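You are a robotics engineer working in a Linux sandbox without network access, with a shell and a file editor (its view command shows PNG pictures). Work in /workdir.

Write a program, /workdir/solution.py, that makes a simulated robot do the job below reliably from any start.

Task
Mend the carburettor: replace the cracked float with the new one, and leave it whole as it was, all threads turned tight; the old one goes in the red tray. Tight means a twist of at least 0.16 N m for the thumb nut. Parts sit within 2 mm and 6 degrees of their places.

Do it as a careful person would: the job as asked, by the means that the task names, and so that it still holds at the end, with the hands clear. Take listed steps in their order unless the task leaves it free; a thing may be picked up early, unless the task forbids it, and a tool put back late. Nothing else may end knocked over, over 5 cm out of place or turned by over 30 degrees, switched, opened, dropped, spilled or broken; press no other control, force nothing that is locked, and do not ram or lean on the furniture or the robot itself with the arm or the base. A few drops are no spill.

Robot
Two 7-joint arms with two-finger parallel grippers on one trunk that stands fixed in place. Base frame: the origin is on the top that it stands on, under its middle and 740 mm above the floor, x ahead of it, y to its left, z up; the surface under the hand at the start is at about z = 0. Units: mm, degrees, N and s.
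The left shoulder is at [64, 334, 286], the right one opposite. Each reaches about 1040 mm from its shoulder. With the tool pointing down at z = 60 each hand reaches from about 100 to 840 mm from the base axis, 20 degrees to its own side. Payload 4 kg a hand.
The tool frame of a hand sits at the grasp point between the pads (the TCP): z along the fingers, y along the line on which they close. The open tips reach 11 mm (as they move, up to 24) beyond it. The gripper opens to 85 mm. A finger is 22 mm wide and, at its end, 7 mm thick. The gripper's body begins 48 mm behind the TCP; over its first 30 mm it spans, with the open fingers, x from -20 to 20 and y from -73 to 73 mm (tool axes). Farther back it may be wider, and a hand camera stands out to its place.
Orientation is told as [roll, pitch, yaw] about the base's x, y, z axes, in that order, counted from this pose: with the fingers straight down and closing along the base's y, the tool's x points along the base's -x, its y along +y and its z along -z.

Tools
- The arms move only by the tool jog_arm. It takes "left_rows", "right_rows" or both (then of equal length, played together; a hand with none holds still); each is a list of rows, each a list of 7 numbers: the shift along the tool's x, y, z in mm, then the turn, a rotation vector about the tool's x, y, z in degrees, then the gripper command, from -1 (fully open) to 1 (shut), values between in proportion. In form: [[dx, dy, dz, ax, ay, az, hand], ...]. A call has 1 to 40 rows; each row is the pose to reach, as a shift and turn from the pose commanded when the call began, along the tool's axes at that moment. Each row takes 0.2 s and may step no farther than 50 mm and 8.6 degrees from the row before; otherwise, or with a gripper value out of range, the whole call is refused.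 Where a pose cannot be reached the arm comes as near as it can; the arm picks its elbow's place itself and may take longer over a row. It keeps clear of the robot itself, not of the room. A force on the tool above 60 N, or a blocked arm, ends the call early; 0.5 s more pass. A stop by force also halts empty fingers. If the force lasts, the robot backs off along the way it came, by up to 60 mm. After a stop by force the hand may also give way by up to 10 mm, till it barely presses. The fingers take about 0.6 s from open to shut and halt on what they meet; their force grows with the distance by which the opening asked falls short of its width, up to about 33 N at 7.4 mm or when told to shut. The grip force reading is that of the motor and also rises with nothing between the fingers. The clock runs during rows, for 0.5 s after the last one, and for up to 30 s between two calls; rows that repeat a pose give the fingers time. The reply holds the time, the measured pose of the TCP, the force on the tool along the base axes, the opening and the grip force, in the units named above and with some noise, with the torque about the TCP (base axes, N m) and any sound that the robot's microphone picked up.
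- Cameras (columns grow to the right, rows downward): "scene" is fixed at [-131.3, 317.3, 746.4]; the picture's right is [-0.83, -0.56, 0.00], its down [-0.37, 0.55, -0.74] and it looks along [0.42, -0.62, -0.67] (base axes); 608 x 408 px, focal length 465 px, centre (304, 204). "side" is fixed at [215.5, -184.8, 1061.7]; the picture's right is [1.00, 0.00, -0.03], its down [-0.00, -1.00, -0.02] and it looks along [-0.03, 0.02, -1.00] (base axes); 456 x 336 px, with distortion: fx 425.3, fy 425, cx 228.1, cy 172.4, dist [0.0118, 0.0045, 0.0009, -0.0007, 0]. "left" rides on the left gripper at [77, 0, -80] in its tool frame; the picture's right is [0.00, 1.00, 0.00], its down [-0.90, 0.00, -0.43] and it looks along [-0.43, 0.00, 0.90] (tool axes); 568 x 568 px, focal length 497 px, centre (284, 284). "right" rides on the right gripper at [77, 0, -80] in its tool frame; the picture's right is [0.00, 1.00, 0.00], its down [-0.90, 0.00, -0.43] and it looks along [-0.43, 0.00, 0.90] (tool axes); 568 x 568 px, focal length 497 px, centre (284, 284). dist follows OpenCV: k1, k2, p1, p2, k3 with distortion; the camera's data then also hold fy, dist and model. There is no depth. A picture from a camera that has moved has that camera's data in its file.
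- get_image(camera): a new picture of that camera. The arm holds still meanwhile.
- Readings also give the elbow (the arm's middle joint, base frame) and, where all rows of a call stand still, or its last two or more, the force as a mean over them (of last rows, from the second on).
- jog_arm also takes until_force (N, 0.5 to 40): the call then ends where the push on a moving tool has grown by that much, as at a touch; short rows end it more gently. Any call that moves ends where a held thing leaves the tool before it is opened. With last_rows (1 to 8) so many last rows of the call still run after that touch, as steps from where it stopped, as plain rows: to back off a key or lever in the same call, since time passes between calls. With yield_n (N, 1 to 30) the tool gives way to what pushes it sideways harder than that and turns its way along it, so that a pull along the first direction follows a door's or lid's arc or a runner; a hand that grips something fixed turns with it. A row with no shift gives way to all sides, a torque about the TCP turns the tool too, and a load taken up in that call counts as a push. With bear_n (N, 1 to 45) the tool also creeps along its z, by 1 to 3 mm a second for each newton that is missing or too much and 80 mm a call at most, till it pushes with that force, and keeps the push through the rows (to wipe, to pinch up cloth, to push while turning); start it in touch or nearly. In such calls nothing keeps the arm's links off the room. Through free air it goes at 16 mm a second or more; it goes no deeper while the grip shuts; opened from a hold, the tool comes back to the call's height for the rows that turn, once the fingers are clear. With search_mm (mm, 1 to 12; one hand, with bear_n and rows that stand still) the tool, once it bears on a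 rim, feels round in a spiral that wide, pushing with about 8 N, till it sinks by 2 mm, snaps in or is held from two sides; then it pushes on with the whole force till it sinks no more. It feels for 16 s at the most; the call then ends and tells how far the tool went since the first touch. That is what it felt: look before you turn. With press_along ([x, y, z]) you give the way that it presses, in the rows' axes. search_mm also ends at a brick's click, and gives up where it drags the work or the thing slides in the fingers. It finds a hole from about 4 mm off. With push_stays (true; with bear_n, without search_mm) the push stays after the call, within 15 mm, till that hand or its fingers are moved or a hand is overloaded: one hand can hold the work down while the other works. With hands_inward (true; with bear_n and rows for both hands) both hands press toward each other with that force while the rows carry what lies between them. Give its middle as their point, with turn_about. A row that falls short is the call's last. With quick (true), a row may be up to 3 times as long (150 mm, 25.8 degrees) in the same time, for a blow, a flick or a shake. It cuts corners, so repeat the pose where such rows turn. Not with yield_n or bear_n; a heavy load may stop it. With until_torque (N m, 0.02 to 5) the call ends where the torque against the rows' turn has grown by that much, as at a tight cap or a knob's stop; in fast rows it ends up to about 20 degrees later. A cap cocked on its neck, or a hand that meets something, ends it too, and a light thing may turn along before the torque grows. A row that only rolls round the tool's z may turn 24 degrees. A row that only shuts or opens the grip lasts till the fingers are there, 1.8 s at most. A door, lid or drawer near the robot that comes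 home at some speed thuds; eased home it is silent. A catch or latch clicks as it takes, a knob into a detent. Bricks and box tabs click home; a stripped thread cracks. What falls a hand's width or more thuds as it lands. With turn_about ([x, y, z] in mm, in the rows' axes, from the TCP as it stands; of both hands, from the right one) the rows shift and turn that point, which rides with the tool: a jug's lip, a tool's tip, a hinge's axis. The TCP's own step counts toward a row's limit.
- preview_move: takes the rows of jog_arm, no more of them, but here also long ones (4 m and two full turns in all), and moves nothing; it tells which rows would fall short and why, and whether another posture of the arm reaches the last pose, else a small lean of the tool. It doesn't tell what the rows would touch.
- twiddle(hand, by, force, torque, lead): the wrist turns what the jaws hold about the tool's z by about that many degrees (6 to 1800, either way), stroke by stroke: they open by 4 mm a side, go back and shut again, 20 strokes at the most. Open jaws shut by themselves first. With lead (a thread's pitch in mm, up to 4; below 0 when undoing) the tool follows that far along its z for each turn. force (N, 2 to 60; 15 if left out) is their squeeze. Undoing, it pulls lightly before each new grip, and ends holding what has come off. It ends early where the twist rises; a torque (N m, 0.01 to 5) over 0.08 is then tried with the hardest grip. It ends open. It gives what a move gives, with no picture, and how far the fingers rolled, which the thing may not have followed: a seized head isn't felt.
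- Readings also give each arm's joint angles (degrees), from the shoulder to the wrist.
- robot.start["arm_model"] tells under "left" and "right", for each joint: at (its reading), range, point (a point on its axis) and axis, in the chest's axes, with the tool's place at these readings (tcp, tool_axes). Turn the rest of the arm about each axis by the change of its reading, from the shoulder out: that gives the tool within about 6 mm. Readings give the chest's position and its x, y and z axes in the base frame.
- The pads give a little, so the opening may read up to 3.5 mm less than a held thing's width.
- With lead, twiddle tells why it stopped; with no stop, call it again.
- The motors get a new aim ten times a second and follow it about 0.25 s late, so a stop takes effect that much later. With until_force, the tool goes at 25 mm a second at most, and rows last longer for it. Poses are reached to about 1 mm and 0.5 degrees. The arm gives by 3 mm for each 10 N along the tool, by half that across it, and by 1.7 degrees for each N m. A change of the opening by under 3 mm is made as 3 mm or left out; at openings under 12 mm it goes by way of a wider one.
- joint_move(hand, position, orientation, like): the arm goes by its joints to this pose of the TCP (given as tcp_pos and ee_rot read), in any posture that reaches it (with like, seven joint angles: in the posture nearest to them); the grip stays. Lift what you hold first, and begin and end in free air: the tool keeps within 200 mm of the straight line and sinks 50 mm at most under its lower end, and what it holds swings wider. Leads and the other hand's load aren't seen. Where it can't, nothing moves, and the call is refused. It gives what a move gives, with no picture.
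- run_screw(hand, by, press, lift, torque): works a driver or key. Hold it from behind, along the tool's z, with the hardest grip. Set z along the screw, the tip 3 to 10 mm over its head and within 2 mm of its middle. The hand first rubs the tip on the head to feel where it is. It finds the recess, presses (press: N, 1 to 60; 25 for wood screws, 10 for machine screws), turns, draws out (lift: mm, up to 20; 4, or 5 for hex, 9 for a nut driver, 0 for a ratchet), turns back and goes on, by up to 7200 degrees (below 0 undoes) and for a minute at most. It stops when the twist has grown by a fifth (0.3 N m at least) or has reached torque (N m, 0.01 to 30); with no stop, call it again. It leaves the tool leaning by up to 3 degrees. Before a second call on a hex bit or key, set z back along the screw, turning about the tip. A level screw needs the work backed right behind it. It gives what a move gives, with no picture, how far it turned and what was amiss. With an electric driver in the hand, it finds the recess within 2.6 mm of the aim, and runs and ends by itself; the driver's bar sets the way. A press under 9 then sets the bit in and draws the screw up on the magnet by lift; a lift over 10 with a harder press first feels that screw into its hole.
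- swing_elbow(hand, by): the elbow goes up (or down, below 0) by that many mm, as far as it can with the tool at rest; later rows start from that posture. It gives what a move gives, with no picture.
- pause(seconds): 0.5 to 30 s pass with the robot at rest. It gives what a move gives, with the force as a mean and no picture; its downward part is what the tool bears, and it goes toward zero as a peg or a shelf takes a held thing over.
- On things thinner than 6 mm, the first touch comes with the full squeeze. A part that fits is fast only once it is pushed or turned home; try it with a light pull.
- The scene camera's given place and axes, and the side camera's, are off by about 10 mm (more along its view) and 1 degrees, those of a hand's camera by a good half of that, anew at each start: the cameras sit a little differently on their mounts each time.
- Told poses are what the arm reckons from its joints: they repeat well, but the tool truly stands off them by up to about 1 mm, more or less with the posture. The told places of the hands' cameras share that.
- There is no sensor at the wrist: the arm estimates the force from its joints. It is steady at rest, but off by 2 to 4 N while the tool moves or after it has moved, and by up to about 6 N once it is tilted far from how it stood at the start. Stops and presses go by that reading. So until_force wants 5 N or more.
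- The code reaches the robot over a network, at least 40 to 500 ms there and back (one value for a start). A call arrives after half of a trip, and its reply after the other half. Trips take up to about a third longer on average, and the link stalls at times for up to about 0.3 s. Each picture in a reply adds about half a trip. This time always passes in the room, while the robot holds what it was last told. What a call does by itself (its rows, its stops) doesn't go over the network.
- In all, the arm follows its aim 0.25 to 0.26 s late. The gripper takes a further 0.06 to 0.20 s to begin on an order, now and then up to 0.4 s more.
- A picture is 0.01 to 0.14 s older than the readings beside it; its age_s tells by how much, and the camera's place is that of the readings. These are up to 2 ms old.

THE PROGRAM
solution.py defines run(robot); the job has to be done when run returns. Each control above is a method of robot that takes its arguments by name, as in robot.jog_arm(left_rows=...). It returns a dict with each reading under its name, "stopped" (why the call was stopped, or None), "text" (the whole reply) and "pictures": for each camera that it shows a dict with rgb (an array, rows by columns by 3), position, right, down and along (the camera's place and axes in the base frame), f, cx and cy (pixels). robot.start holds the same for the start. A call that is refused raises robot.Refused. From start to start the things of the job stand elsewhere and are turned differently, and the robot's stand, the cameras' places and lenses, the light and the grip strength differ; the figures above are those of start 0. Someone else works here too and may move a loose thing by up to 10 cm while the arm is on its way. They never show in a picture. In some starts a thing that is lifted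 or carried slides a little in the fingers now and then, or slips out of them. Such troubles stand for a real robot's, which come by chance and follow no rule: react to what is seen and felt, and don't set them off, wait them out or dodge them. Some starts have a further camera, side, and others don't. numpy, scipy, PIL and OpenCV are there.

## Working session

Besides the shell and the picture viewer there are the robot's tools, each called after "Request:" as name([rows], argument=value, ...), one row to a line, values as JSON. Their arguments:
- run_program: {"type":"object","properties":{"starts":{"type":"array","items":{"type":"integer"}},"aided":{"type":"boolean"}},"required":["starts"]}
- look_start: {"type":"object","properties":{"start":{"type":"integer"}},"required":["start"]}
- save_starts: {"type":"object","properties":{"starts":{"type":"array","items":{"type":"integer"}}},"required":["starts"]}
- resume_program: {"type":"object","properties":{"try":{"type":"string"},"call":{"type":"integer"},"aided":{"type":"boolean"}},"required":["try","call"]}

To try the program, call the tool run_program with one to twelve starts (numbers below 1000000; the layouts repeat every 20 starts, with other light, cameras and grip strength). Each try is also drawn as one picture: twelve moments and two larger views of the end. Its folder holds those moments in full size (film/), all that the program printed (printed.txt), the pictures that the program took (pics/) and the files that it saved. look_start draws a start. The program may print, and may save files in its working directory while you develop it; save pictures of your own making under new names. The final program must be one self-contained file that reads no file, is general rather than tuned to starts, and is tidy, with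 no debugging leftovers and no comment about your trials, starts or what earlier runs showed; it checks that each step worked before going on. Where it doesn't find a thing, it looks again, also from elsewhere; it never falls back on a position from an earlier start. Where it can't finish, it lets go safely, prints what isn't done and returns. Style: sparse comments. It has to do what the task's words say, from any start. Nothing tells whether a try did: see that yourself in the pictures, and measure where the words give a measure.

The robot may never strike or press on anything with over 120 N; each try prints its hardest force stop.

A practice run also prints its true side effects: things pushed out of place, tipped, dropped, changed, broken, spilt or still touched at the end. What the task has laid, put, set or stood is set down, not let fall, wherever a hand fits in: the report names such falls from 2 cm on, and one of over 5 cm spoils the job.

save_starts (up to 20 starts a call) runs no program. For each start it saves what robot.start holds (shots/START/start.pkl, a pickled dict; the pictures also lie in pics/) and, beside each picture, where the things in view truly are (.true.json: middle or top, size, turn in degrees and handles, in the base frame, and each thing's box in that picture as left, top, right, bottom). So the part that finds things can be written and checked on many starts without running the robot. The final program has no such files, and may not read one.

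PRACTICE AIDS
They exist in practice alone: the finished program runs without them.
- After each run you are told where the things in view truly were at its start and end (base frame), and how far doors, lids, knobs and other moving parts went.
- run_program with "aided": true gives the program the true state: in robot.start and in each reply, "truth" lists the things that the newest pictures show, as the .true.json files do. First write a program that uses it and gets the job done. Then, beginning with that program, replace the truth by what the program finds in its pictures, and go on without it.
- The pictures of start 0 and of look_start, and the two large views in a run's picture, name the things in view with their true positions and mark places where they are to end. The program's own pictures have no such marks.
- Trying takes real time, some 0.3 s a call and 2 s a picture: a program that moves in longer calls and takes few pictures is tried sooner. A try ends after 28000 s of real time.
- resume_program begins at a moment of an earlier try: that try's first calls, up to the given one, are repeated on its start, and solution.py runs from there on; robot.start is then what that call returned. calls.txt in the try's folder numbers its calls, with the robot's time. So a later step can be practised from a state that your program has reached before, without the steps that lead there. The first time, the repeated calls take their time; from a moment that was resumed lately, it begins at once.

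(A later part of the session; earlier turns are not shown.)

```bash
cd /workdir && sed -n 1,520p solution.py
```

```text
"""Replace the carburettor's cracked float, using one arm and its hand camera."""
import itertools
from contextlib import suppress
from dataclasses import dataclass, replace
from functools import cached_property, partial
from typing import NamedTuple

import cv2
import numpy as np
from scipy.optimize import least_squares
from scipy.spatial import ConvexHull
from scipy.spatial.distance import cdist
from scipy.spatial.transform import Rotation

UP = np.array([0.0, 0.0, 1.0])


class Trouble(Exception):
    """A step that cannot be finished."""


class Slipped(Exception):
    """The held part has left the fingers."""


def spin(vector):
    return Rotation.from_rotvec(vector, degrees=True).as_matrix()


def turn_of(matrix):
    return Rotation.from_matrix(matrix).as_rotvec(degrees=True)


def toward(angle):
    return np.array([np.cos(np.radians(angle)), np.sin(np.radians(angle)), 0.0])


def bearing(vector):
    return float(np.degrees(np.arctan2(vector[1], vector[0])))


def wrap(angle, period=360.0):
    return (angle + period / 2) % period - period / 2


def at(point, z):
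    return np.array([point[0], point[1], z], float)


def apart(a, b):
    return float(np.hypot(a[0] - b[0], a[1] - b[1]))


def hoop(radii, z, count=12, x=0.0):
    return np.array([toward(a) * r + [x, 0, z] for r in radii for a in np.arange(count) * 360 / count + 7 * r])


def border(half_x, half_y, z, count=7):
    line = np.linspace(-1, 1, count)
    return np.array([[u * half_x, v * half_y, z] for u in line for v in line if 1 in (abs(u), abs(v))])


def balls(points, radius):
    return np.c_[points, np.broadcast_to(radius, len(points))]


def lattice(reach, step, *ways):
    """Shifts on a grid along the given ways, x and y if none are given."""
    ways = np.array(ways or np.eye(3)[:2])
    line = np.arange(-round(reach / step), round(reach / step) + 1) * step
    return np.array(list(itertools.product(line, repeat=len(ways)))) @ ways


# ---------------------------------------------------------------- the parts

STUD, GASKET = 38.0, 84.0
WHOLE, NEAR, FAR, FLANK = 0.0, 0.12, -0.12, 0.72  # how squarely a rim has to face the eye to show


@dataclass
class Kind:
    """A round part. Depths count from its top face down, offsets along its x."""
    colour: str
    seat: float  # height of its top when fitted
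    lead: float  # how far over its seat it meets its post or stud
    grip: float  # height of the TCP over its top
    opening: float
    face: tuple  # two radii within its top face
    barrels: tuple  # its body: radius, depth from, depth to, offset
    rims: tuple  # its edges as seen from above: radius, depth, what shows of it, offset
    rims_below: tuple = ()
    lies: tuple = ((0, 0), (90, 0))  # tilts and rolls at which it can rest
    pitches: tuple = (-42, 52)  # how far the hand can pitch at it without touching the table
    flip: float = 80.0  # the least turn that gets it off its head

    def __post_init__(self):
        self.radius, _, self.height, _ = np.max(self.barrels, 0)
        self.extent = max(r + abs(x) for r, _, _, x in self.barrels)
        self.rims_below = self.rims_below or [(r, self.height - depth, shows, x) for r, depth, shows, x in self.rims]
        self.shell = np.vstack([hoop([r], -depth, 20, x) for r, *depths, x in self.barrels for depth in depths])
        shrunk = 0.88 * self.shell[::2] - 0.06 * self.height * UP
        self.inner = np.vstack([hoop(self.face, -self.height / 2, 24), shrunk])
        self.worth = {**dict.fromkeys(("white", "green", "brass", "red"), -1.5), "table": -0.3, self.colour: 1}
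        if self.colour == "white":
            self.worth["grey"] = 0.6

    def below(self, axes):
        """How far the lowest point lies under the middle of the top face."""
        return self.height if axes[2, 2] > 0.999 else -np.min(self.shell @ axes[2])

    def middle(self, top, axes):
        return top - axes[:, 2] * self.height / 2

    def alike(self, a, b):
        shift = self.middle(a.top, a.axes) - self.middle(b.top, b.axes)
        return np.linalg.norm(shift) < 8 and abs(a.axes[:, 2] @ b.axes[:, 2]) > 0.9

    def outline(self, top, axes, eye):
        """Points on the edges that show from the eye, and the edges' directions there, in the part's frame."""
        eye = (eye - top) @ axes
        steepness = (eye[2] + self.height / 2) / np.linalg.norm(eye)
        if abs(steepness) < 0.55:
            return self.profile(eye)
        return rim_points(self.rims if steepness > 0 else self.rims_below, eye)

    def profile(self, eye):
        """The outline as seen from the side: the barrels' ends and flanks, where no barrel hides them."""
        ends = [(r, depth, WHOLE, x) for r, *depths, x in self.barrels for depth in depths]
        points, ways = rim_points(ends, eye, 0.4)
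        for (radius, first, last, x), side in itertools.product(self.barrels, (90, -90)):
            edge = toward(bearing(eye - [x, 0, 0]) + side) * radius + [x, 0, 0]
            flank = edge - UP * np.arange(first + 0.7, last, 1.2)[:, None]
            points, ways = np.vstack([points, flank]), np.vstack([ways, np.tile(UP, (len(flank), 1))])
        rays = points[:, None] + (eye - points)[:, None] / np.linalg.norm(eye) * np.geomspace(1, 70, 14)[:, None]
        u, v, w = np.moveaxis(rays, -1, 0)
        hidden = [(np.hypot(u - x, v) < r - 0.15) & (-w > first) & (-w < last) for r, first, last, x in self.barrels]
        shown = ~np.any(hidden, axis=(0, 2))
        return points[shown], ways[shown]


def rim_points(rims, eye, density=1.0):
    points, ways = [], []
    for radius, depth, shows, offset in rims:
        angles = np.linspace(0, 2 * np.pi, int(28 * density + 2 * radius), endpoint=False)
        out = np.stack([np.cos(angles), np.sin(angles), 0 * angles], 1)
        rim = out * radius + [offset, 0, -depth]
        sight = (eye - rim) / np.linalg.norm(eye - rim, axis=1, keepdims=True)
        shown = np.sign(shows) * np.sum(out * sight, 1) >= abs(shows)
        points.append(rim[shown])
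        ways.append(np.cross(UP, out)[shown])
    return np.vstack(points), np.vstack(ways)


def ears(*rims):
    return [(radius, depth, WHOLE, x) for radius, depth in rims for x in (STUD, -STUD)]


NUT = Kind(
    "brass", seat=134.0, lead=9.5, grip=12.5, opening=32.0, face=(4.5, 10),
    barrels=((11.3, 0, 9.2, 0), (6.7, 9.2, 14, 0)),
    rims=((10.7, 0, WHOLE, 0), (3.22, 0, WHOLE, 0), (11.2, 9.2, NEAR, 0), (6.7, 14, FLANK, 0)),
    rims_below=((6.7, 14, WHOLE, 0), (3.22, 14, WHOLE, 0), (10.7, 9.2, WHOLE, 0), (11.2, 0, NEAR, 0)),
    lies=((0, 0), (47, 0), (90, 0), (180, 0)))
COVER = Kind(
    "white", seat=120.0, lead=45.5, grip=2.0, opening=85.0, face=(9, 24),
    barrels=((28, 0.5, 36, 0), (7.7, 0, 36, STUD), (7.7, 0, 36, -STUD), (6.5, -4, 0.5, 0)),
    rims=((25.75, 0, WHOLE, 0), (27.75, 1.9, NEAR, 0), (28, 36, FLANK, 0), *ears((7.55, 0), (3.5, 0.9))),
    rims_below=((27.8, 36, WHOLE, 0), (25, 36, WHOLE, 0), (25, 3, FAR, 0), (27.75, 1.9, FLANK, 0),
                *ears((7.55, 36), (3.5, 35.1))),
    lies=((0, 0), (90, 58), (90, 79), (90, 101), (90, 122), (180, 0)), pitches=(-55, 68), flip=120.0)
RING = Kind(
    "white", seat=114.0, lead=8.6, grip=15.5, opening=40.0, face=(7, 12),
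    barrels=((13.5, 0, 9, 0),),
    rims=((13.4, 0, WHOLE, 0), (4.85, 0.5, WHOLE, 0), (13.5, 8.1, NEAR, 0)))
NEW_FLOAT = Kind(
    "brass", seat=102.0, lead=30.0, grip=8.0, opening=58.0, face=(11, 18),
    barrels=((22, 2.5, 15.5, 0), (19.5, 0, 18, 0)),
    rims=((19.5, 0, WHOLE, 0), (22, 2.5, NEAR, 0), (21.9, 15.5, NEAR, 0), (9.65, 0, WHOLE, 0), (8.05, 1.8, FAR, 0)))
OLD_FLOAT = replace(NEW_FLOAT, colour="brown")


# ---------------------------------------------------------------- pictures

COLOURS = ("none", "table", "white", "grey", "green", "brass", "red", "brown")
FLAT, RISE, FREE = np.eye(6)[:2], np.eye(6)[2:3], np.eye(6)[:3]


def about(axis):
    return [0, 0, 0, *axis]


def sample(image, pixels, smooth=True):
    flat = np.clip(pixels, -1e4, 1e4).reshape(-1, 2).astype(np.float32)
    grid = np.zeros((-(-len(flat) // 1024) * 1024, 2), np.float32)
    grid[:len(flat)] = flat
    found = cv2.remap(image, grid.reshape(-1, 1024, 2), None, cv2.INTER_LINEAR if smooth else cv2.INTER_NEAREST)
    return found.reshape(len(grid), -1)[:len(flat)].reshape(pixels.shape[:-1] + image.shape[2:])


def tint(rgb):
    """Red over green, green over blue and brightness, as logarithms."""
    red, green, blue = np.moveaxis(np.log(rgb + 4), -1, 0)
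    return np.stack([red - green, green - blue, (red + green + blue) / 3], -1)


class Fit(NamedTuple):
    top: np.ndarray
    axes: np.ndarray
    support: float


class View:
    """A picture with its camera. The mount is a correction of that camera's told place and axes."""

    def __init__(self, picture, mount=np.zeros(6), table=None):
        self.rgb = cv2.GaussianBlur(np.asarray(picture["rgb"], np.float32), (0, 0), 0.8)
        self.f, self.middle = picture["f"], np.array([picture["cx"], picture["cy"]])
        self.told = np.array(picture["position"]), np.array([picture[k] for k in ("right", "down", "along")])
        self.remount(mount)
        self.table = self.table_tint() if table is None else table
        self.labels = self.label()

    def remount(self, mount):
        self.eye = self.told[0] + mount[:3] @ self.told[1]
        self.axes = spin(mount[3:]) @ self.told[1]

    def project(self, points):
        seen = (points - self.eye) @ self.axes.T
        return self.middle + self.f * seen[..., :2] / np.maximum(seen[..., 2:], 1.0)

    def inside(self, pixels, margin=0):
        return np.all((pixels >= margin) & (pixels <= np.array(self.rgb.shape[1::-1]) - 1 - margin), -1)

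    def table_tint(self):
        """The commonest sandy tint where the table can be."""
        pixels = self.project(np.array([450.0, 0, 0]) + lattice(400, 8))
        seen = tint(sample(self.rgb, pixels[self.inside(pixels)]))
        seen = seen[(abs(seen[:, 0] - 0.15) < 0.2) & (abs(seen[:, 1] - 0.38) < 0.22) & (seen[:, 2] > 3.7)]
        if len(seen) < 30:
            return np.array([0.12, 0.3, 4.8])
        usual = np.median(seen, 0)
        for _ in range(4):
            off = np.linalg.norm((seen - usual)[:, :2], axis=1)
            usual = np.median(seen[off <= max(0.08, off.min())], 0)
        return usual

    def label(self):
        warm, yellow, light = np.moveaxis(tint(self.rgb) - self.table, -1, 0)
        golden = (yellow > 0.33) | (yellow > 0.14) & (light > 0.42)
        tests = {
            "red": (warm > 0.55) & (yellow < 0.2) & (light > -2.0),
            "brown": (warm > 0.12) & (warm < 0.4) & (yellow > 0.02) & (yellow < 0.4) & (light < -0.5) & (light > -2.6),
            "brass": (warm > -0.2) & (warm < 0.6) & (light > -1.8) & golden,
            "green": (warm < -0.3) & (yellow > -0.03),
            "white": (yellow < -0.105) & (abs(warm + 0.08) < 0.14) & (light > -0.75),
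            "grey": (yellow < -0.105) & (abs(warm + 0.08) < 0.14) & (light > -2.0),
            "table": (abs(warm) < 0.09) & (yellow > -0.09) & (yellow < 0.2) & (light > -1.3)}
        return np.select(list(tests.values()), [COLOURS.index(name) for name in tests], 0).astype(np.uint8)

    def blank(self, shapes, margin=0.0):
        """Leave shapes out of the labels. A shape is a ball (x, y, z, radius) or the hull of several."""
        for shape in map(np.atleast_2d, shapes):
            shape = shape[(shape[:, :3] - self.eye) @ self.axes[2] > 20]
            rims = shape[:, None, :3] + (shape[:, None, 3:] + margin) * (hoop([1.03], 0) @ self.axes)
            if len(shape):
                cv2.fillConvexPoly(self.labels, cv2.convexHull(self.project(rims).reshape(-1, 2).astype(np.int32)), 0)

    def colours(self, points):
        return sample(self.labels, self.project(points), smooth=False)

    def likeness(self, pattern, places, yaw):
        """How well the colours at each place match a pattern."""
        total = np.zeros(len(places))
        for points, worth in pattern:
            values = np.array([worth.get(name, 0.0) for name in COLOURS])
            total += values[self.colours(places[:, None] + points @ spin(UP * yaw).T)].mean(1)
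        return total

    def doubt(self, kind, fit):
        """How much the colours within a fitted part speak against it. A cover's top is even, its hollow is not."""
        doubt = 0.35 * (1 - self.likeness([(kind.inner @ fit.axes.T, kind.worth)], fit.top[None], 0.0)[0])
        if kind is COVER and fit.axes[2, 2] > 0.8:
            face = self.project(fit.top + hoop([11, 15, 19, 23], 0, 24) @ fit.axes.T)
            doubt += np.clip(tint(sample(self.rgb, face))[:, 2].std() - 0.15, 0, 0.2)
        return doubt

    def traced(self, points, ways):
        """Pixels of edge points and the edges' normals there."""
        pixels = self.project(points)
        along = self.project(points + 0.1 * ways) - pixels
        along /= np.linalg.norm(along, axis=-1, keepdims=True) + 1e-9
        return pixels, np.stack([along[..., 1], -along[..., 0]], -1)

    @cached_property
    def grain(self):
        """Edge directions as doubled angles, with strength levelled off at one."""
        tone = cv2.GaussianBlur(np.log(self.rgb + 25), (0, 0), 1.0)
        dx, dy = (cv2.Sobel(tone, -1, *order, scale=1 / 8) for order in ((1, 0), (0, 1)))
        power = np.sum(dx * dx + dy * dy, -1) + 0.035 ** 2
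        return np.dstack([np.sum(dx * dx - dy * dy, -1) / power, np.sum(2 * dx * dy, -1) / power])

    def agreement(self, kind, top, axes, shifts, every=1):
        """How well the part's outline lies on edges at each of the shifts."""
        points, ways = (a[::every] for a in kind.outline(top, axes, self.eye))
        points = top + points @ axes.T
        nx, ny = self.traced(points, ways @ axes.T)[1].T
        grain = sample(self.grain, self.project(points + shifts[:, None]))
        return (grain[..., 0] @ (nx * nx - ny * ny) + grain[..., 1] @ (2 * nx * ny)) / len(points)

    def locate(self, kind, top, axes, shifts, freedoms):
        """Search over the shifts, and over the cover's turn, then fit."""
        top = top + shifts[np.argmax(self.agreement(kind, top, axes, shifts))]
        if kind is COVER:
            turned = [axes @ spin(UP * angle) for angle in range(-18, 19)]
            axes = max(turned, key=lambda a: self.agreement(kind, top, a, np.zeros((1, 3))))
            freedoms = [*freedoms, about(axes[:, 2])]
        return self.refine(kind, top, axes, freedoms)

    def guesses(self, kind, foot, tilt, roll, lift):
        """The likeliest poses for a part that lies in one way, at some height over a point on the line of sight."""
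        foot = foot + (self.eye - foot) * lift / (self.eye - foot)[2]
        shifts, found = lattice(3 + kind.extent / 2, 0.5 + kind.extent / 45), []
        for yaw in range(0, 360 if tilt % 180 else 180, 5) if kind is COVER else range(0, 360 if tilt % 180 else 1, 9):
            axes = spin(UP * yaw) @ spin([0, tilt, 0]) @ spin(UP * roll)
            top = foot + at(axes[:, 2] * kind.height / 2, kind.below(axes))
            worth = self.agreement(kind, top, axes, shifts, 1 + int(kind.extent / 12))
            found.append(Fit(top + shifts[np.argmax(worth)], axes, worth.max()))
        return sorted(found, key=lambda fit: fit.support)[-3:]

    def improve(self, kind, fit):
        """Rock a guess about its middle till its outline lies best, then fit it with all freedoms."""
        shifts = lattice(kind.extent / 8, kind.extent / 32, *self.axes[:2])
        for step in (12, 12, 5):
            middle, tried = kind.middle(fit.top, fit.axes), []
            for axes in spin(lattice(step, step, *np.eye(3))) @ fit.axes:
                top = middle + axes[:, 2] * kind.height / 2
                worth = self.agreement(kind, top, axes, shifts, 2)
                tried.append(Fit(top + shifts[np.argmax(worth)], axes, worth.max()))
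            fit = max(tried, key=lambda fit: fit.support)
        return self.refine(kind, *self.refine(kind, fit.top, fit.axes, np.eye(6))[:2], np.eye(6))

    def recognise(self, kind, foot):
        """The best fit among the ways in which the part can lie at about this point, or lean on something there."""
        lies = [(tilt, roll) for tilt, roll in kind.lies if tilt % 180 == 0 or foot[2] < 50]
        resting = [fit for tilt, roll in lies for fit in self.guesses(kind, foot, tilt, roll, 0)]
        fits = [self.refine(kind, top, axes, [*FLAT, about(UP), about(axes[:, 2])]) for top, axes, _ in resting]
        if max(fit.support for fit in fits) < 0.9:
            rolls, hang = ((0, 45, 90, 135), 30 * (foot[2] > 50)) if kind is COVER else ((0,), 0)
            for lift in (10, 20, 30):
                resting += self.guesses(kind, foot, 0, 0, lift)
            for tilt, roll in itertools.product((20, 42, 62), rolls):
                resting += self.guesses(kind, foot, tilt, roll, -hang / 2)
            for top, axes, support in (self.improve(kind, fit) for fit in resting):
                if top[2] - kind.below(axes) > foot[2] - hang - 5:
                    fits.append(Fit(top, axes, support - 0.08))
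        rated = (fit._replace(support=fit.support - self.doubt(kind, fit)) for fit in fits)
        return max(rated, key=lambda fit: fit.support)

    def edges(self, pixels, normals, spread):
        """How far along each normal the likeliest edge lies, and its strength."""
        steps = np.arange(-6, 6.1, 0.5)
        lines = pixels[:, None] + normals[:, None] * steps[:, None]
        aside = normals[:, None, ::-1] * [1, -1]
        profile = sum(sample(self.rgb, lines + k * aside) for k in (-1.5, 0, 1.5)) / 3
        profile /= profile.mean(1, keepdims=True) + 25
        slope = np.linalg.norm(profile[:, 2:] - profile[:, :-2], axis=-1)
        before, peak, after = slope[:, :-2], slope[:, 1:-1], slope[:, 2:]
        worth = np.minimum(peak, 0.15) * np.exp(-0.5 * (steps[2:-2] / spread) ** 2) * (peak > before) * (peak >= after)
        best = (np.arange(len(pixels)), np.argmax(worth, 1))
        bend = np.minimum(before[best] - 2 * peak[best] + after[best], -1e-6)
        offset = steps[2:-2][best[1]] + 0.25 * np.clip((before[best] - after[best]) / bend, -1, 1)
        return offset, peak[best] * (worth[best] > 0) * self.inside(pixels, 8)

    def refine(self, kind, top, axes, freedoms):
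        """Fit the rims to edges. Each freedom is a shift and a turn, six numbers in the base frame."""
        freedoms = np.array(freedoms, float)
        for spread in (2.5, 2.0, 1.5, 1.2, 1.2):
            points, ways = kind.outline(top, axes, self.eye)
            arms = points @ axes.T
            pixels, normals = self.traced(top + arms, ways @ axes.T)
            offset, strength = self.edges(pixels, normals, spread)
            moves = freedoms[:, None, :3] + np.cross(np.radians(freedoms[:, None, 3:]), arms)
            effect = np.sum((self.project(top + arms + 0.1 * moves) - pixels) * normals, -1).T * 10
            change = np.zeros(len(freedoms))
            for _ in range(6):
                misfit = (offset - effect @ change) / (0.45 * spread)
                weighted = effect.T * np.minimum(strength / 0.06, 1) / (1 + misfit ** 2) ** 2
                change = np.linalg.solve(weighted @ effect + 0.05 * np.eye(len(change)), weighted @ offset)
            top, axes = top + change @ freedoms[:, :3], spin(change @ freedoms[:, 3:]) @ axes
        borne_out = np.sum((abs(offset - effect @ change) < 1.0) & (strength > 0.02))
        return Fit(top, axes, borne_out / max(np.sum(self.inside(pixels, 8)), 0.75 * len(pixels)))


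# ---------------------------------------------------------------- colour patterns

LEAFLET, LEAFLET_STAND = (420.0, 152.0, 265.0), 195.0
TRAY, TRAY_FLOOR = (140.0, 110.0, 28.0), 4.0
HALF_TURN = np.arange(0, 180, 20.0)


def on_leaflet(across, upward):
    """A grid on the leaflet's face, which runs from -1 to 1 across and from 0 to 1 upward, and faces along x."""
    width, depth, height = LEAFLET
    return np.array([[-v * depth, u * width / 2, v * height] for u in across for v in upward])


def part_patterns(kind):
    """The patterns of a part that lies flat and of one on its edge, each with the turns to try."""
    own = {colour: worth for colour, worth in kind.worth.items() if worth > 0}
    ground = {**dict.fromkeys(("table", "green", "red"), 0.3), **{colour: -worth for colour, worth in own.items()}}
    around = (hoop([kind.radius + 4 + kind.height / 2], kind.height / 2, 20), ground)
    flat = np.vstack([hoop(kind.face, kind.height), hoop(kind.face, kind.height / 2)])
    on_edge = border(0.3 * kind.height, 0.7 * kind.radius, kind.radius, 5)
    return [([(flat, own), around], (0.0,)), ([(on_edge, own), around], (0.0, 45.0, 90.0, 135.0))]


CARB_PATTERN = [
    (border(48, 38, 6), {"green": 1.2, "table": -1}),
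    (border(72, 62, 0), {"table": 1, "green": -1, "white": -0.4}),
    (hoop([8, 18], 120, 6), {"white": 0.5, "table": -0.5, "green": -0.5}),
    (np.vstack([hoop([7], 131, 6, x) for x in (STUD, -STUD)]), {"brass": 1})]
TRAY_PATTERN = [
    (np.vstack([border(64, 49, 27), border(30, 25, 15, 3)]), {"red": 1, "table": -1}),
    (border(82, 67, 22), {"table": 0.7, "red": -1})]
LEAFLET_PATTERN = [
    (on_leaflet(np.linspace(-0.96, 0.96, 9), np.linspace(0.03, 0.97, 6)), {"white": 1, "table": -1.5, "green": 0.3}),
    (on_leaflet([0.5, 0.7, 0.9], [0.08, 0.2, 0.32]), {"green": 0.6}),
    (np.array([[x, y, 0] for x in (12, 30) for y in np.linspace(-200, 200, 9)]), {"table": 0.7, "white": -0.7}),
    (np.vstack([on_leaflet([-1.07, 1.07], np.linspace(0.1, 1, 6)),
                on_leaflet(np.linspace(-1, 1, 8), [1.06])]), {"white": -0.7})]
LEAFLET_EDGES = [
    (np.vstack([on_leaflet([-0.98, 0.98], np.linspace(0.02, 0.98, 14)),
                on_leaflet(np.linspace(-0.98, 0.98, 22), [0.015])]), {"white": 1, "table": -1}),
    (np.vstack([on_leaflet([-1.035, 1.035], np.linspace(0.02, 0.98, 14)),
                np.linspace([7, -205, 0], [7, 205, 0], 22)]), {"white": -1, "table": 1}),
    LEAFLET_PATTERN[0]]


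class Match(NamedTuple):
    place: np.ndarray
    yaw: float
    score: float


def match(views, pattern, places, yaws=(0.0,), count=1):
    """The best distinct places for a pattern, scored by the mean over the views."""
    scores = np.array([np.mean([v.likeness(pattern, places, yaw) for v in views], 0) for yaw in yaws])
    found = []
    for _ in range(count):
        turn, index = np.unravel_index(np.argmax(scores), scores.shape)
        near = np.linalg.norm(places - places[index], axis=1) < 30
        best = scores[turn, index]
        plateau = places[near & (scores[turn] >= best - 0.03 * abs(best))]
        found.append(Match(plateau.mean(0), float(yaws[turn]), float(best)))
        scores[:, near] = -9
    return found


def sharpen(views, pattern, found, reach, swing):
    for scale in (1, 1 / 3):
        yaws = found.yaw + np.linspace(-1, 1, 7) * swing * scale if swing else (found.yaw,)
        found = match(views, pattern, found.place + lattice(reach * scale, reach * scale / 5), yaws)[0]
    return found


def seek(views, pattern, places):
    return sharpen(views, pattern, match(views, pattern, places, HALF_TURN)[0], 8, 13)


# ---------------------------------------------------------------- free space

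FLIP = np.diag([-1.0, 1.0, -1.0])
TABLE = np.array([450.0, 0, 0]) + lattice(760, 7)


class Pose(NamedTuple):
    """TCP, the direction in which the camera stands out, and where the fingers lean to (its length in degrees)."""
    p: np.ndarray
    heading: float
    lean: np.ndarray = np.zeros(3)

    @property
    def axes(self):
        return spin(np.cross(self.lean, UP)) @ spin(UP * (self.heading - 180)) @ FLIP

    @property
    def pitch(self):
        return float(self.lean @ toward(self.heading))

    def level(self, z):
        return self._replace(p=at(self.p, z))

    def shifted(self, by):
        return self._replace(p=self.p + by)

    def resembles(self, other):
        return np.linalg.norm(self.p - other.p) < 70 and np.linalg.norm(turn_of(self.axes.T @ other.axes)) < 25


def aimed(spot, target, heading, pitch):
    """The pose that puts a point of the tool frame on the target, a little higher where the fingers slant."""
    pose = Pose(target, heading, toward(heading) * pitch)
    return pose.shifted(UP * min(0.17 * abs(pitch), 7) - pose.axes @ spot)


def in_steps(poses, step):
    """The way through the poses, cut into steps that the arm can follow."""
    path = []
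    for a, b in zip(poses, poses[1:]):
        turn = np.hypot(b.heading - a.heading, 1.2 * np.linalg.norm(b.lean - a.lean))
        turn = max(turn, np.linalg.norm(turn_of(a.axes.T @ b.axes)))
        count = int(max(1, np.ceil(np.linalg.norm(b.p - a.p) / step), np.ceil(turn / 7)))
        path += [Pose(*(u + (v - u) * k / count for u, v in zip(a, b))) for k in range(1, count + 1)]
    return path


def finger_balls(opening):
    half = opening / 2
    finger = (half + 4, 16, 7), (half + 4, 2, 7), (half + 8, -14, 10), (half + 16, -34, 12), (half / 2 + 38, -62, 15)
    return np.array([(x, side * y, z, r) for side in (-1, 1) for x in (-5, 5) for y, z, r in finger], float)
```

Request:
run_program(starts=[220,221,222,223,224,225,226,227,228,229])

```text
start 220: the program ran to its end; ended at 1068 s after 595 calls; force stops 0; side effects: none; picture: runs/044_start220/film.png
truly, at the start (base frame, mm): new float middle [249.0, 70.0, 9.0], turned 170.0 degrees; float chamber cover middle [320.0, -150.0, 104.0], turned -90.0 degrees; thumb nut middle [320.0, -112.0, 127.0], turned -90.0 degrees; thumb nut middle [320.0, -188.0, 127.0], turned -90.0 degrees; red tray top [216.0, -403.0, 4.0], turned -123.0 degrees; leaflet middle [526.0, -123.0, 133.0], turned -92.0 degrees; red tray middle [216.0, -403.0, 14.0], turned -123.0 degrees
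truly, at the end (base frame, mm): new float middle [320.0, -150.0, 93.0], turned -165.0 degrees; float chamber cover middle [320.0, -150.0, 104.0], turned -90.0 degrees; thumb nut middle [320.0, -112.0, 127.0], turned 49.0 degrees; thumb nut middle [320.0, -188.0, 127.0], turned 40.0 degrees; cracked float middle [218.0, -400.0, 13.0], turned 158.0 degrees; red tray top [216.0, -403.0, 4.0], turned -123.0 degrees; leaflet middle [526.0, -123.0, 133.0], turned -92.0 degrees; red tray middle [216.0, -403.0, 14.0], turned -123.0 degrees
The float is replaced and both nuts are tight.

start 221: the program ran to its end; ended at 1044 s after 559 calls; force stops 0; side effects: none; picture: runs/044_start221/film.png
truly, at the start (base frame, mm): new float middle [221.0, 7.0, 9.0], turned -51.0 degrees; float chamber cover middle [320.0, -150.0, 104.0], turned -90.0 degrees; thumb nut middle [320.0, -112.0, 127.0], turned -90.0 degrees; thumb nut middle [320.0, -188.0, 127.0], turned -90.0 degrees; red tray top [402.0, -443.0, 4.0], turned -82.0 degrees; leaflet middle [650.0, -196.0, 133.0], turned -74.0 degrees; red tray middle [402.0, -443.0, 14.0], turned -82.0 degrees
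truly, at the end (base frame, mm): new float middle [320.0, -150.0, 93.0], turned -25.0 degrees; float chamber cover middle [320.0, -150.0, 104.0], turned -90.0 degrees; thumb nut middle [320.0, -112.0, 127.0], turned 46.0 degrees; thumb nut middle [320.0, -188.0, 127.0], turned 44.0 degrees; cracked float middle [404.0, -439.0, 13.0], turned 163.0 degrees; red tray top [402.0, -443.0, 4.0], turned -82.0 degrees; leaflet middle [650.0, -196.0, 133.0], turned -74.0 degrees; red tray middle [402.0, -443.0, 14.0], turned -82.0 degrees
The float is replaced and both nuts are tight.

start 222: the program ran to its end; ended at 1261 s after 580 calls; force stops 0; side effects: none; picture: runs/044_start222/film.png
truly, at the start (base frame, mm): new float middle [321.0, 87.0, 9.0], turned -22.0 degrees; float chamber cover middle [320.0, -100.0, 104.0], turned -90.0 degrees; thumb nut middle [320.0, -62.0, 127.0], turned -90.0 degrees; thumb nut middle [320.0, -138.0, 127.0], turned -90.0 degrees; red tray top [298.0, -289.0, 4.0], turned -124.0 degrees; leaflet middle [590.0, -203.0, 133.0], turned -84.0 degrees; red tray middle [298.0, -289.0, 14.0], turned -124.0 degrees
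truly, at the end (base frame, mm): new float middle [320.0, -99.0, 93.0], turned 9.0 degrees; float chamber cover middle [320.0, -101.0, 104.0], turned -90.0 degrees; thumb nut middle [320.0, -62.0, 127.0], turned 30.0 degrees; thumb nut middle [320.0, -138.0, 127.0], turned 42.0 degrees; cracked float middle [294.0, -289.0, 13.0], turned -34.0 degrees; red tray top [298.0, -289.0, 4.0], turned -124.0 degrees; red tray middle [298.0, -289.0, 14.0], turned -124.0 degrees; leaflet middle [590.0, -203.0, 133.0], turned -84.0 degrees
The float is replaced and both nuts are tight.

start 223: the program ran to its end; ended at 1005 s after 586 calls; force stops 0; side effects: none; picture: runs/044_start223/film.png
truly, at the start (base frame, mm): new float middle [126.0, 51.0, 9.0], turned 130.0 degrees; float chamber cover middle [270.0, -100.0, 104.0], turned -90.0 degrees; thumb nut middle [270.0, -62.0, 127.0], turned -90.0 degrees; thumb nut middle [270.0, -138.0, 127.0], turned -90.0 degrees; red tray top [214.0, -349.0, 4.0], turned -113.0 degrees; leaflet middle [511.0, -204.0, 133.0], turned -90.0 degrees; red tray middle [214.0, -349.0, 14.0], turned -113.0 degrees
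truly, at the end (base frame, mm): new float middle [270.0, -100.0, 93.0], turned 140.0 degrees; float chamber cover middle [270.0, -100.0, 104.0], turned -90.0 degrees; thumb nut middle [270.0, -62.0, 127.0], turned 35.0 degrees; thumb nut middle [270.0, -138.0, 127.0], turned 30.0 degrees; cracked float middle [212.0, -347.0, 13.0], turned -37.0 degrees; red tray top [214.0, -349.0, 4.0], turned -113.0 degrees; leaflet middle [511.0, -204.0, 133.0], turned -90.0 degrees; red tray middle [214.0, -349.0, 14.0], turned -113.0 degrees
The float is replaced and both nuts are tight.

start 224: the program ran to its end; ended at 1166 s after 585 calls; force stops 0; side effects: none; picture: runs/044_start224/film.png
truly, at the start (base frame, mm): new float middle [469.0, -89.0, 9.0], turned 24.0 degrees; float chamber cover middle [550.0, 20.0, 104.0], turned 0.0 degrees; thumb nut middle [512.0, 20.0, 127.0], turned 0.0 degrees; thumb nut middle [588.0, 20.0, 127.0], turned 0.0 degrees; red tray top [725.0, -98.0, 4.0], turned 6.0 degrees; leaflet middle [494.0, 300.0, 133.0], turned -9.0 degrees
truly, at the end (base frame, mm): new float middle [550.0, 20.0, 93.0], turned 23.0 degrees; float chamber cover middle [550.0, 20.0, 104.0], turned 0.0 degrees; thumb nut middle [512.0, 20.0, 127.0], turned 117.0 degrees; thumb nut middle [588.0, 20.0, 127.0], turned 33.0 degrees; cracked float middle [724.0, -99.0, 13.0], turned 64.0 degrees; red tray top [725.0, -98.0, 4.0], turned 6.0 degrees; leaflet middle [494.0, 300.0, 133.0], turned -9.0 degrees; red tray middle [725.0, -98.0, 14.0], turned 6.0 degrees
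The float is replaced and both nuts are tight.

start 225: the program ran to its end; ended at 729 s after 322 calls; force stops 0; side effects: none; picture: runs/044_start225/film.png
truly, at the start (base frame, mm): new float middle [406.0, -89.0, 9.0], turned 109.0 degrees; float chamber cover middle [320.0, -200.0, 104.0], turned -90.0 degrees; thumb nut middle [320.0, -162.0, 127.0], turned -90.0 degrees; thumb nut middle [320.0, -238.0, 127.0], turned -90.0 degrees; red tray top [230.0, -383.0, 4.0], turned -107.0 degrees; leaflet middle [584.0, -317.0, 133.0], turned -96.0 degrees; red tray middle [230.0, -383.0, 14.0], turned -107.0 degrees
truly, at the end (base frame, mm): new float middle [406.0, -89.0, 9.0], turned 109.0 degrees; float chamber cover middle [320.0, -200.0, 104.0], turned -90.0 degrees; thumb nut middle [354.0, -193.0, 15.0], turned 148.0 degrees; thumb nut middle [320.0, -238.0, 127.0], turned -90.0 degrees; red tray top [230.0, -383.0, 4.0], turned -107.0 degrees; leaflet middle [584.0, -317.0, 133.0], turned -96.0 degrees
Stopped: the first nut is not to be found. Not done: take off the first nut; take off the second nut; take off the cover; take off the baffle ring; put the cracked float in the tray; fit the new float; fit the baffle ring; fit the cover; fit the first nut; fit the second nut; tighten the first nut; tighten the second nut

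start 226: the program ran to its end; ended at 1012 s after 568 calls; force stops 0; side effects: none; picture: runs/044_start226/film.png
truly, at the start (base frame, mm): new float middle [172.0, 201.0, 9.0], turned 154.0 degrees; float chamber cover middle [262.0, -21.0, 104.0], turned -45.0 degrees; thumb nut middle [235.0, 6.0, 127.0], turned -45.0 degrees; thumb nut middle [288.0, -48.0, 127.0], turned -45.0 degrees; red tray top [311.0, -193.0, 4.0], turned -72.0 degrees; leaflet middle [505.0, 194.0, 133.0], turned -26.0 degrees; red tray middle [311.0, -193.0, 14.0], turned -72.0 degrees
truly, at the end (base frame, mm): new float middle [262.0, -21.0, 93.0], turned -149.0 degrees; float chamber cover middle [262.0, -21.0, 104.0], turned -45.0 degrees; thumb nut middle [235.0, 6.0, 127.0], turned 106.0 degrees; thumb nut middle [288.0, -48.0, 127.0], turned 18.0 degrees; cracked float middle [310.0, -189.0, 13.0], turned -135.0 degrees; red tray top [311.0, -193.0, 4.0], turned -72.0 degrees; red tray middle [311.0, -193.0, 14.0], turned -72.0 degrees; leaflet middle [505.0, 194.0, 133.0], turned -26.0 degrees
The float is replaced and both nuts are tight.

start 227: the program ran to its end; ended at 1342 s after 651 calls; force stops 0; side effects: none; picture: runs/044_start227/film.png
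truly, at the start (base frame, mm): new float middle [138.0, 60.0, 9.0], turned 72.0 degrees; float chamber cover middle [270.0, -50.0, 104.0], turned -90.0 degrees; thumb nut middle [270.0, -12.0, 127.0], turned -90.0 degrees; thumb nut middle [270.0, -88.0, 127.0], turned -90.0 degrees; red tray top [211.0, -281.0, 4.0], turned -112.0 degrees; leaflet middle [530.0, -60.0, 133.0], turned -84.0 degrees; red tray middle [211.0, -281.0, 14.0], turned -112.0 degrees
truly, at the end (base frame, mm): new float middle [270.0, -49.0, 93.0], turned 84.0 degrees; float chamber cover middle [270.0, -50.0, 104.0], turned -91.0 degrees; thumb nut middle [270.0, -12.0, 127.0], turned 55.0 degrees; thumb nut middle [270.0, -88.0, 127.0], turned -105.0 degrees; cracked float middle [211.0, -275.0, 13.0], turned -25.0 degrees; red tray top [211.0, -281.0, 4.0], turned -112.0 degrees; leaflet middle [530.0, -60.0, 133.0], turned -84.0 degrees; red tray middle [211.0, -281.0, 14.0], turned -112.0 degrees
The float is replaced and both nuts are tight.

start 228: the program ran to its end; ended at 1063 s after 583 calls; force stops 0; side effects: none; picture: runs/044_start228/film.png
truly, at the start (base frame, mm): new float middle [236.0, 63.0, 9.0], turned 14.0 degrees; float chamber cover middle [320.0, -150.0, 104.0], turned -90.0 degrees; thumb nut middle [320.0, -112.0, 127.0], turned -90.0 degrees; thumb nut middle [320.0, -188.0, 127.0], turned -90.0 degrees; red tray top [294.0, -399.0, 4.0], turned -115.0 degrees; leaflet middle [623.0, -108.0, 133.0], turned -110.0 degrees; red tray middle [294.0, -399.0, 14.0], turned -115.0 degrees
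truly, at the end (base frame, mm): new float middle [320.0, -150.0, 93.0], turned 38.0 degrees; float chamber cover middle [320.0, -150.0, 104.0], turned -90.0 degrees; thumb nut middle [320.0, -112.0, 127.0], turned 53.0 degrees; thumb nut middle [320.0, -188.0, 127.0], turned 52.0 degrees; cracked float middle [298.0, -398.0, 13.0], turned 179.0 degrees; red tray top [294.0, -399.0, 4.0], turned -115.0 degrees; red tray middle [294.0, -399.0, 14.0], turned -115.0 degrees; leaflet middle [623.0, -108.0, 133.0], turned -110.0 degrees
The float is replaced and both nuts are tight.

start 229: the program ran to its end; ended at 1104 s after 582 calls; force stops 0; side effects: none; picture: runs/044_start229/film.png
truly, at the start (base frame, mm): new float middle [466.0, -89.0, 9.0], turned 101.0 degrees; float chamber cover middle [450.0, 20.0, 104.0], turned 0.0 degrees; thumb nut middle [412.0, 20.0, 127.0], turned 0.0 degrees; thumb nut middle [488.0, 20.0, 127.0], turned 0.0 degrees; red tray top [753.0, 56.0, 4.0], turned -37.0 degrees; leaflet middle [386.0, 252.0, 133.0], turned 15.0 degrees
truly, at the end (base frame, mm): new float middle [450.0, 20.0, 93.0], turned 161.0 degrees; float chamber cover middle [450.0, 20.0, 104.0], turned -1.0 degrees; thumb nut middle [412.0, 20.0, 127.0], turned 132.0 degrees; thumb nut middle [488.0, 20.0, 127.0], turned 143.0 degrees; cracked float middle [750.0, 55.0, 13.0], turned 44.0 degrees; red tray top [753.0, 56.0, 4.0], turned -37.0 degrees; leaflet middle [386.0, 252.0, 133.0], turned 15.0 degrees
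The float is replaced and both nuts are tight.
```

```bash
cd /workdir && cat runs/044_start225/printed.txt; sed -n 1,140p runs/044_start225/calls.txt | cut -c1-170; ls runs/044_start225/pics | wc -l
```

```text
Stopped: the first nut is not to be found. Not done: take off the first nut; take off the second nut; take off the cover; take off the baffle ring; put the cracked float in the tray; fit the new float; fit the baffle ring; fit the cover; fit the first nut; fit the second nut; tighten the first nut; tighten the second nut
1 5.1 s jog_arm
2 6.1 s jog_arm
3 9.3 s joint_move
4 13.6 s jog_arm
5 14.5 s jog_arm
6 14.6 s get_image
7 19.8 s jog_arm
8 20.7 s jog_arm
9 20.9 s get_image
10 26.1 s jog_arm
11 27.0 s jog_arm
12 27.2 s get_image
13 27.7 s get_image
14 30.9 s jog_arm
15 31.7 s jog_arm
16 31.9 s get_image
17 37.1 s jog_arm
18 38.1 s jog_arm
19 38.2 s get_image
20 43.4 s jog_arm
21 44.3 s jog_arm
22 44.5 s get_image
23 45.3 s get_image
24 51.2 s jog_arm
25 52.0 s jog_arm
26 52.2 s get_image
27 57.0 s jog_arm
28 57.9 s jog_arm
29 58.1 s get_image
30 58.5 s get_image
31 62.1 s jog_arm
32 68.2 s jog_arm
33 70.5 s jog_arm
34 71.4 s jog_arm
35 71.6 s get_image
36 72.6 s jog_arm
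37 75.7 s jog_arm
38 76.6 s jog_arm
39 76.8 s get_image
40 77.8 s jog_arm
41 78.9 s jog_arm
42 83.5 s jog_arm
43 84.8 s jog_arm
44 89.6 s jog_arm
45 91.1 s jog_arm
46 92.0 s jog_arm
47 92.2 s get_image
48 97.0 s jog_arm
49 98.0 s jog_arm
50 102.7 s jog_arm
51 104.0 s jog_arm
52 104.9 s jog_arm
53 105.1 s get_image
54 109.9 s jog_arm
55 111.0 s jog_arm
56 115.7 s jog_arm
57 116.7 s jog_arm
58 117.6 s jog_arm
59 117.8 s get_image
60 122.7 s jog_arm
61 123.8 s jog_arm
62 128.4 s jog_arm
63 129.7 s jog_arm
64 130.6 s jog_arm
65 130.8 s get_image
66 135.7 s jog_arm
67 137.0 s jog_arm
68 141.7 s jog_arm
69 142.8 s jog_arm
70 143.7 s jog_arm
71 143.8 s get_image
72 148.8 s jog_arm
73 149.8 s jog_arm
74 154.6 s jog_arm
75 155.7 s jog_arm
76 156.6 s jog_arm
77 156.8 s get_image
78 161.6 s jog_arm
79 162.9 s jog_arm
80 167.6 s jog_arm
81 168.8 s jog_arm
82 169.7 s jog_arm
83 169.9 s get_image
84 174.8 s jog_arm
85 175.8 s jog_arm
86 180.5 s jog_arm
87 181.6 s jog_arm
88 182.4 s jog_arm
89 182.6 s get_image
90 187.4 s jog_arm
91 188.5 s jog_arm
92 193.2 s jog_arm
93 194.4 s jog_arm
94 195.5 s jog_arm
95 196.4 s jog_arm
96 196.6 s get_image
97 201.4 s jog_arm
98 202.7 s jog_arm
99 207.4 s jog_arm
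100 208.6 s jog_arm
101 209.7 s jog_arm
102 210.6 s jog_arm
103 210.8 s get_image
104 215.6 s jog_arm
105 216.7 s jog_arm
106 221.3 s jog_arm
107 222.4 s jog_arm
108 223.3 s jog_arm
109 226.5 s jog_arm
110 227.8 s jog_arm
111 232.3 s jog_arm
112 233.2 s jog_arm
113 233.4 s get_image
114 237.6 s jog_arm
115 238.5 s jog_arm
116 238.7 s get_image
117 249.4 s jog_arm
118 250.3 s jog_arm
119 250.5 s get_image
120 260.0 s jog_arm
121 267.5 s jog_arm
122 268.4 s jog_arm
123 268.6 s get_image
124 274.7 s jog_arm
125 275.6 s jog_arm
126 275.7 s get_image
127 283.2 s jog_arm
128 284.0 s jog_arm
129 284.2 s get_image
130 287.1 s jog_arm
131 288.0 s jog_arm
132 288.2 s get_image
133 291.2 s jog_arm
134 292.1 s jog_arm
135 292.3 s get_image
136 293.8 s get_image
137 296.6 s jog_arm
138 297.4 s jog_arm
139 297.7 s get_image
140 302.0 s jog_arm
226
```

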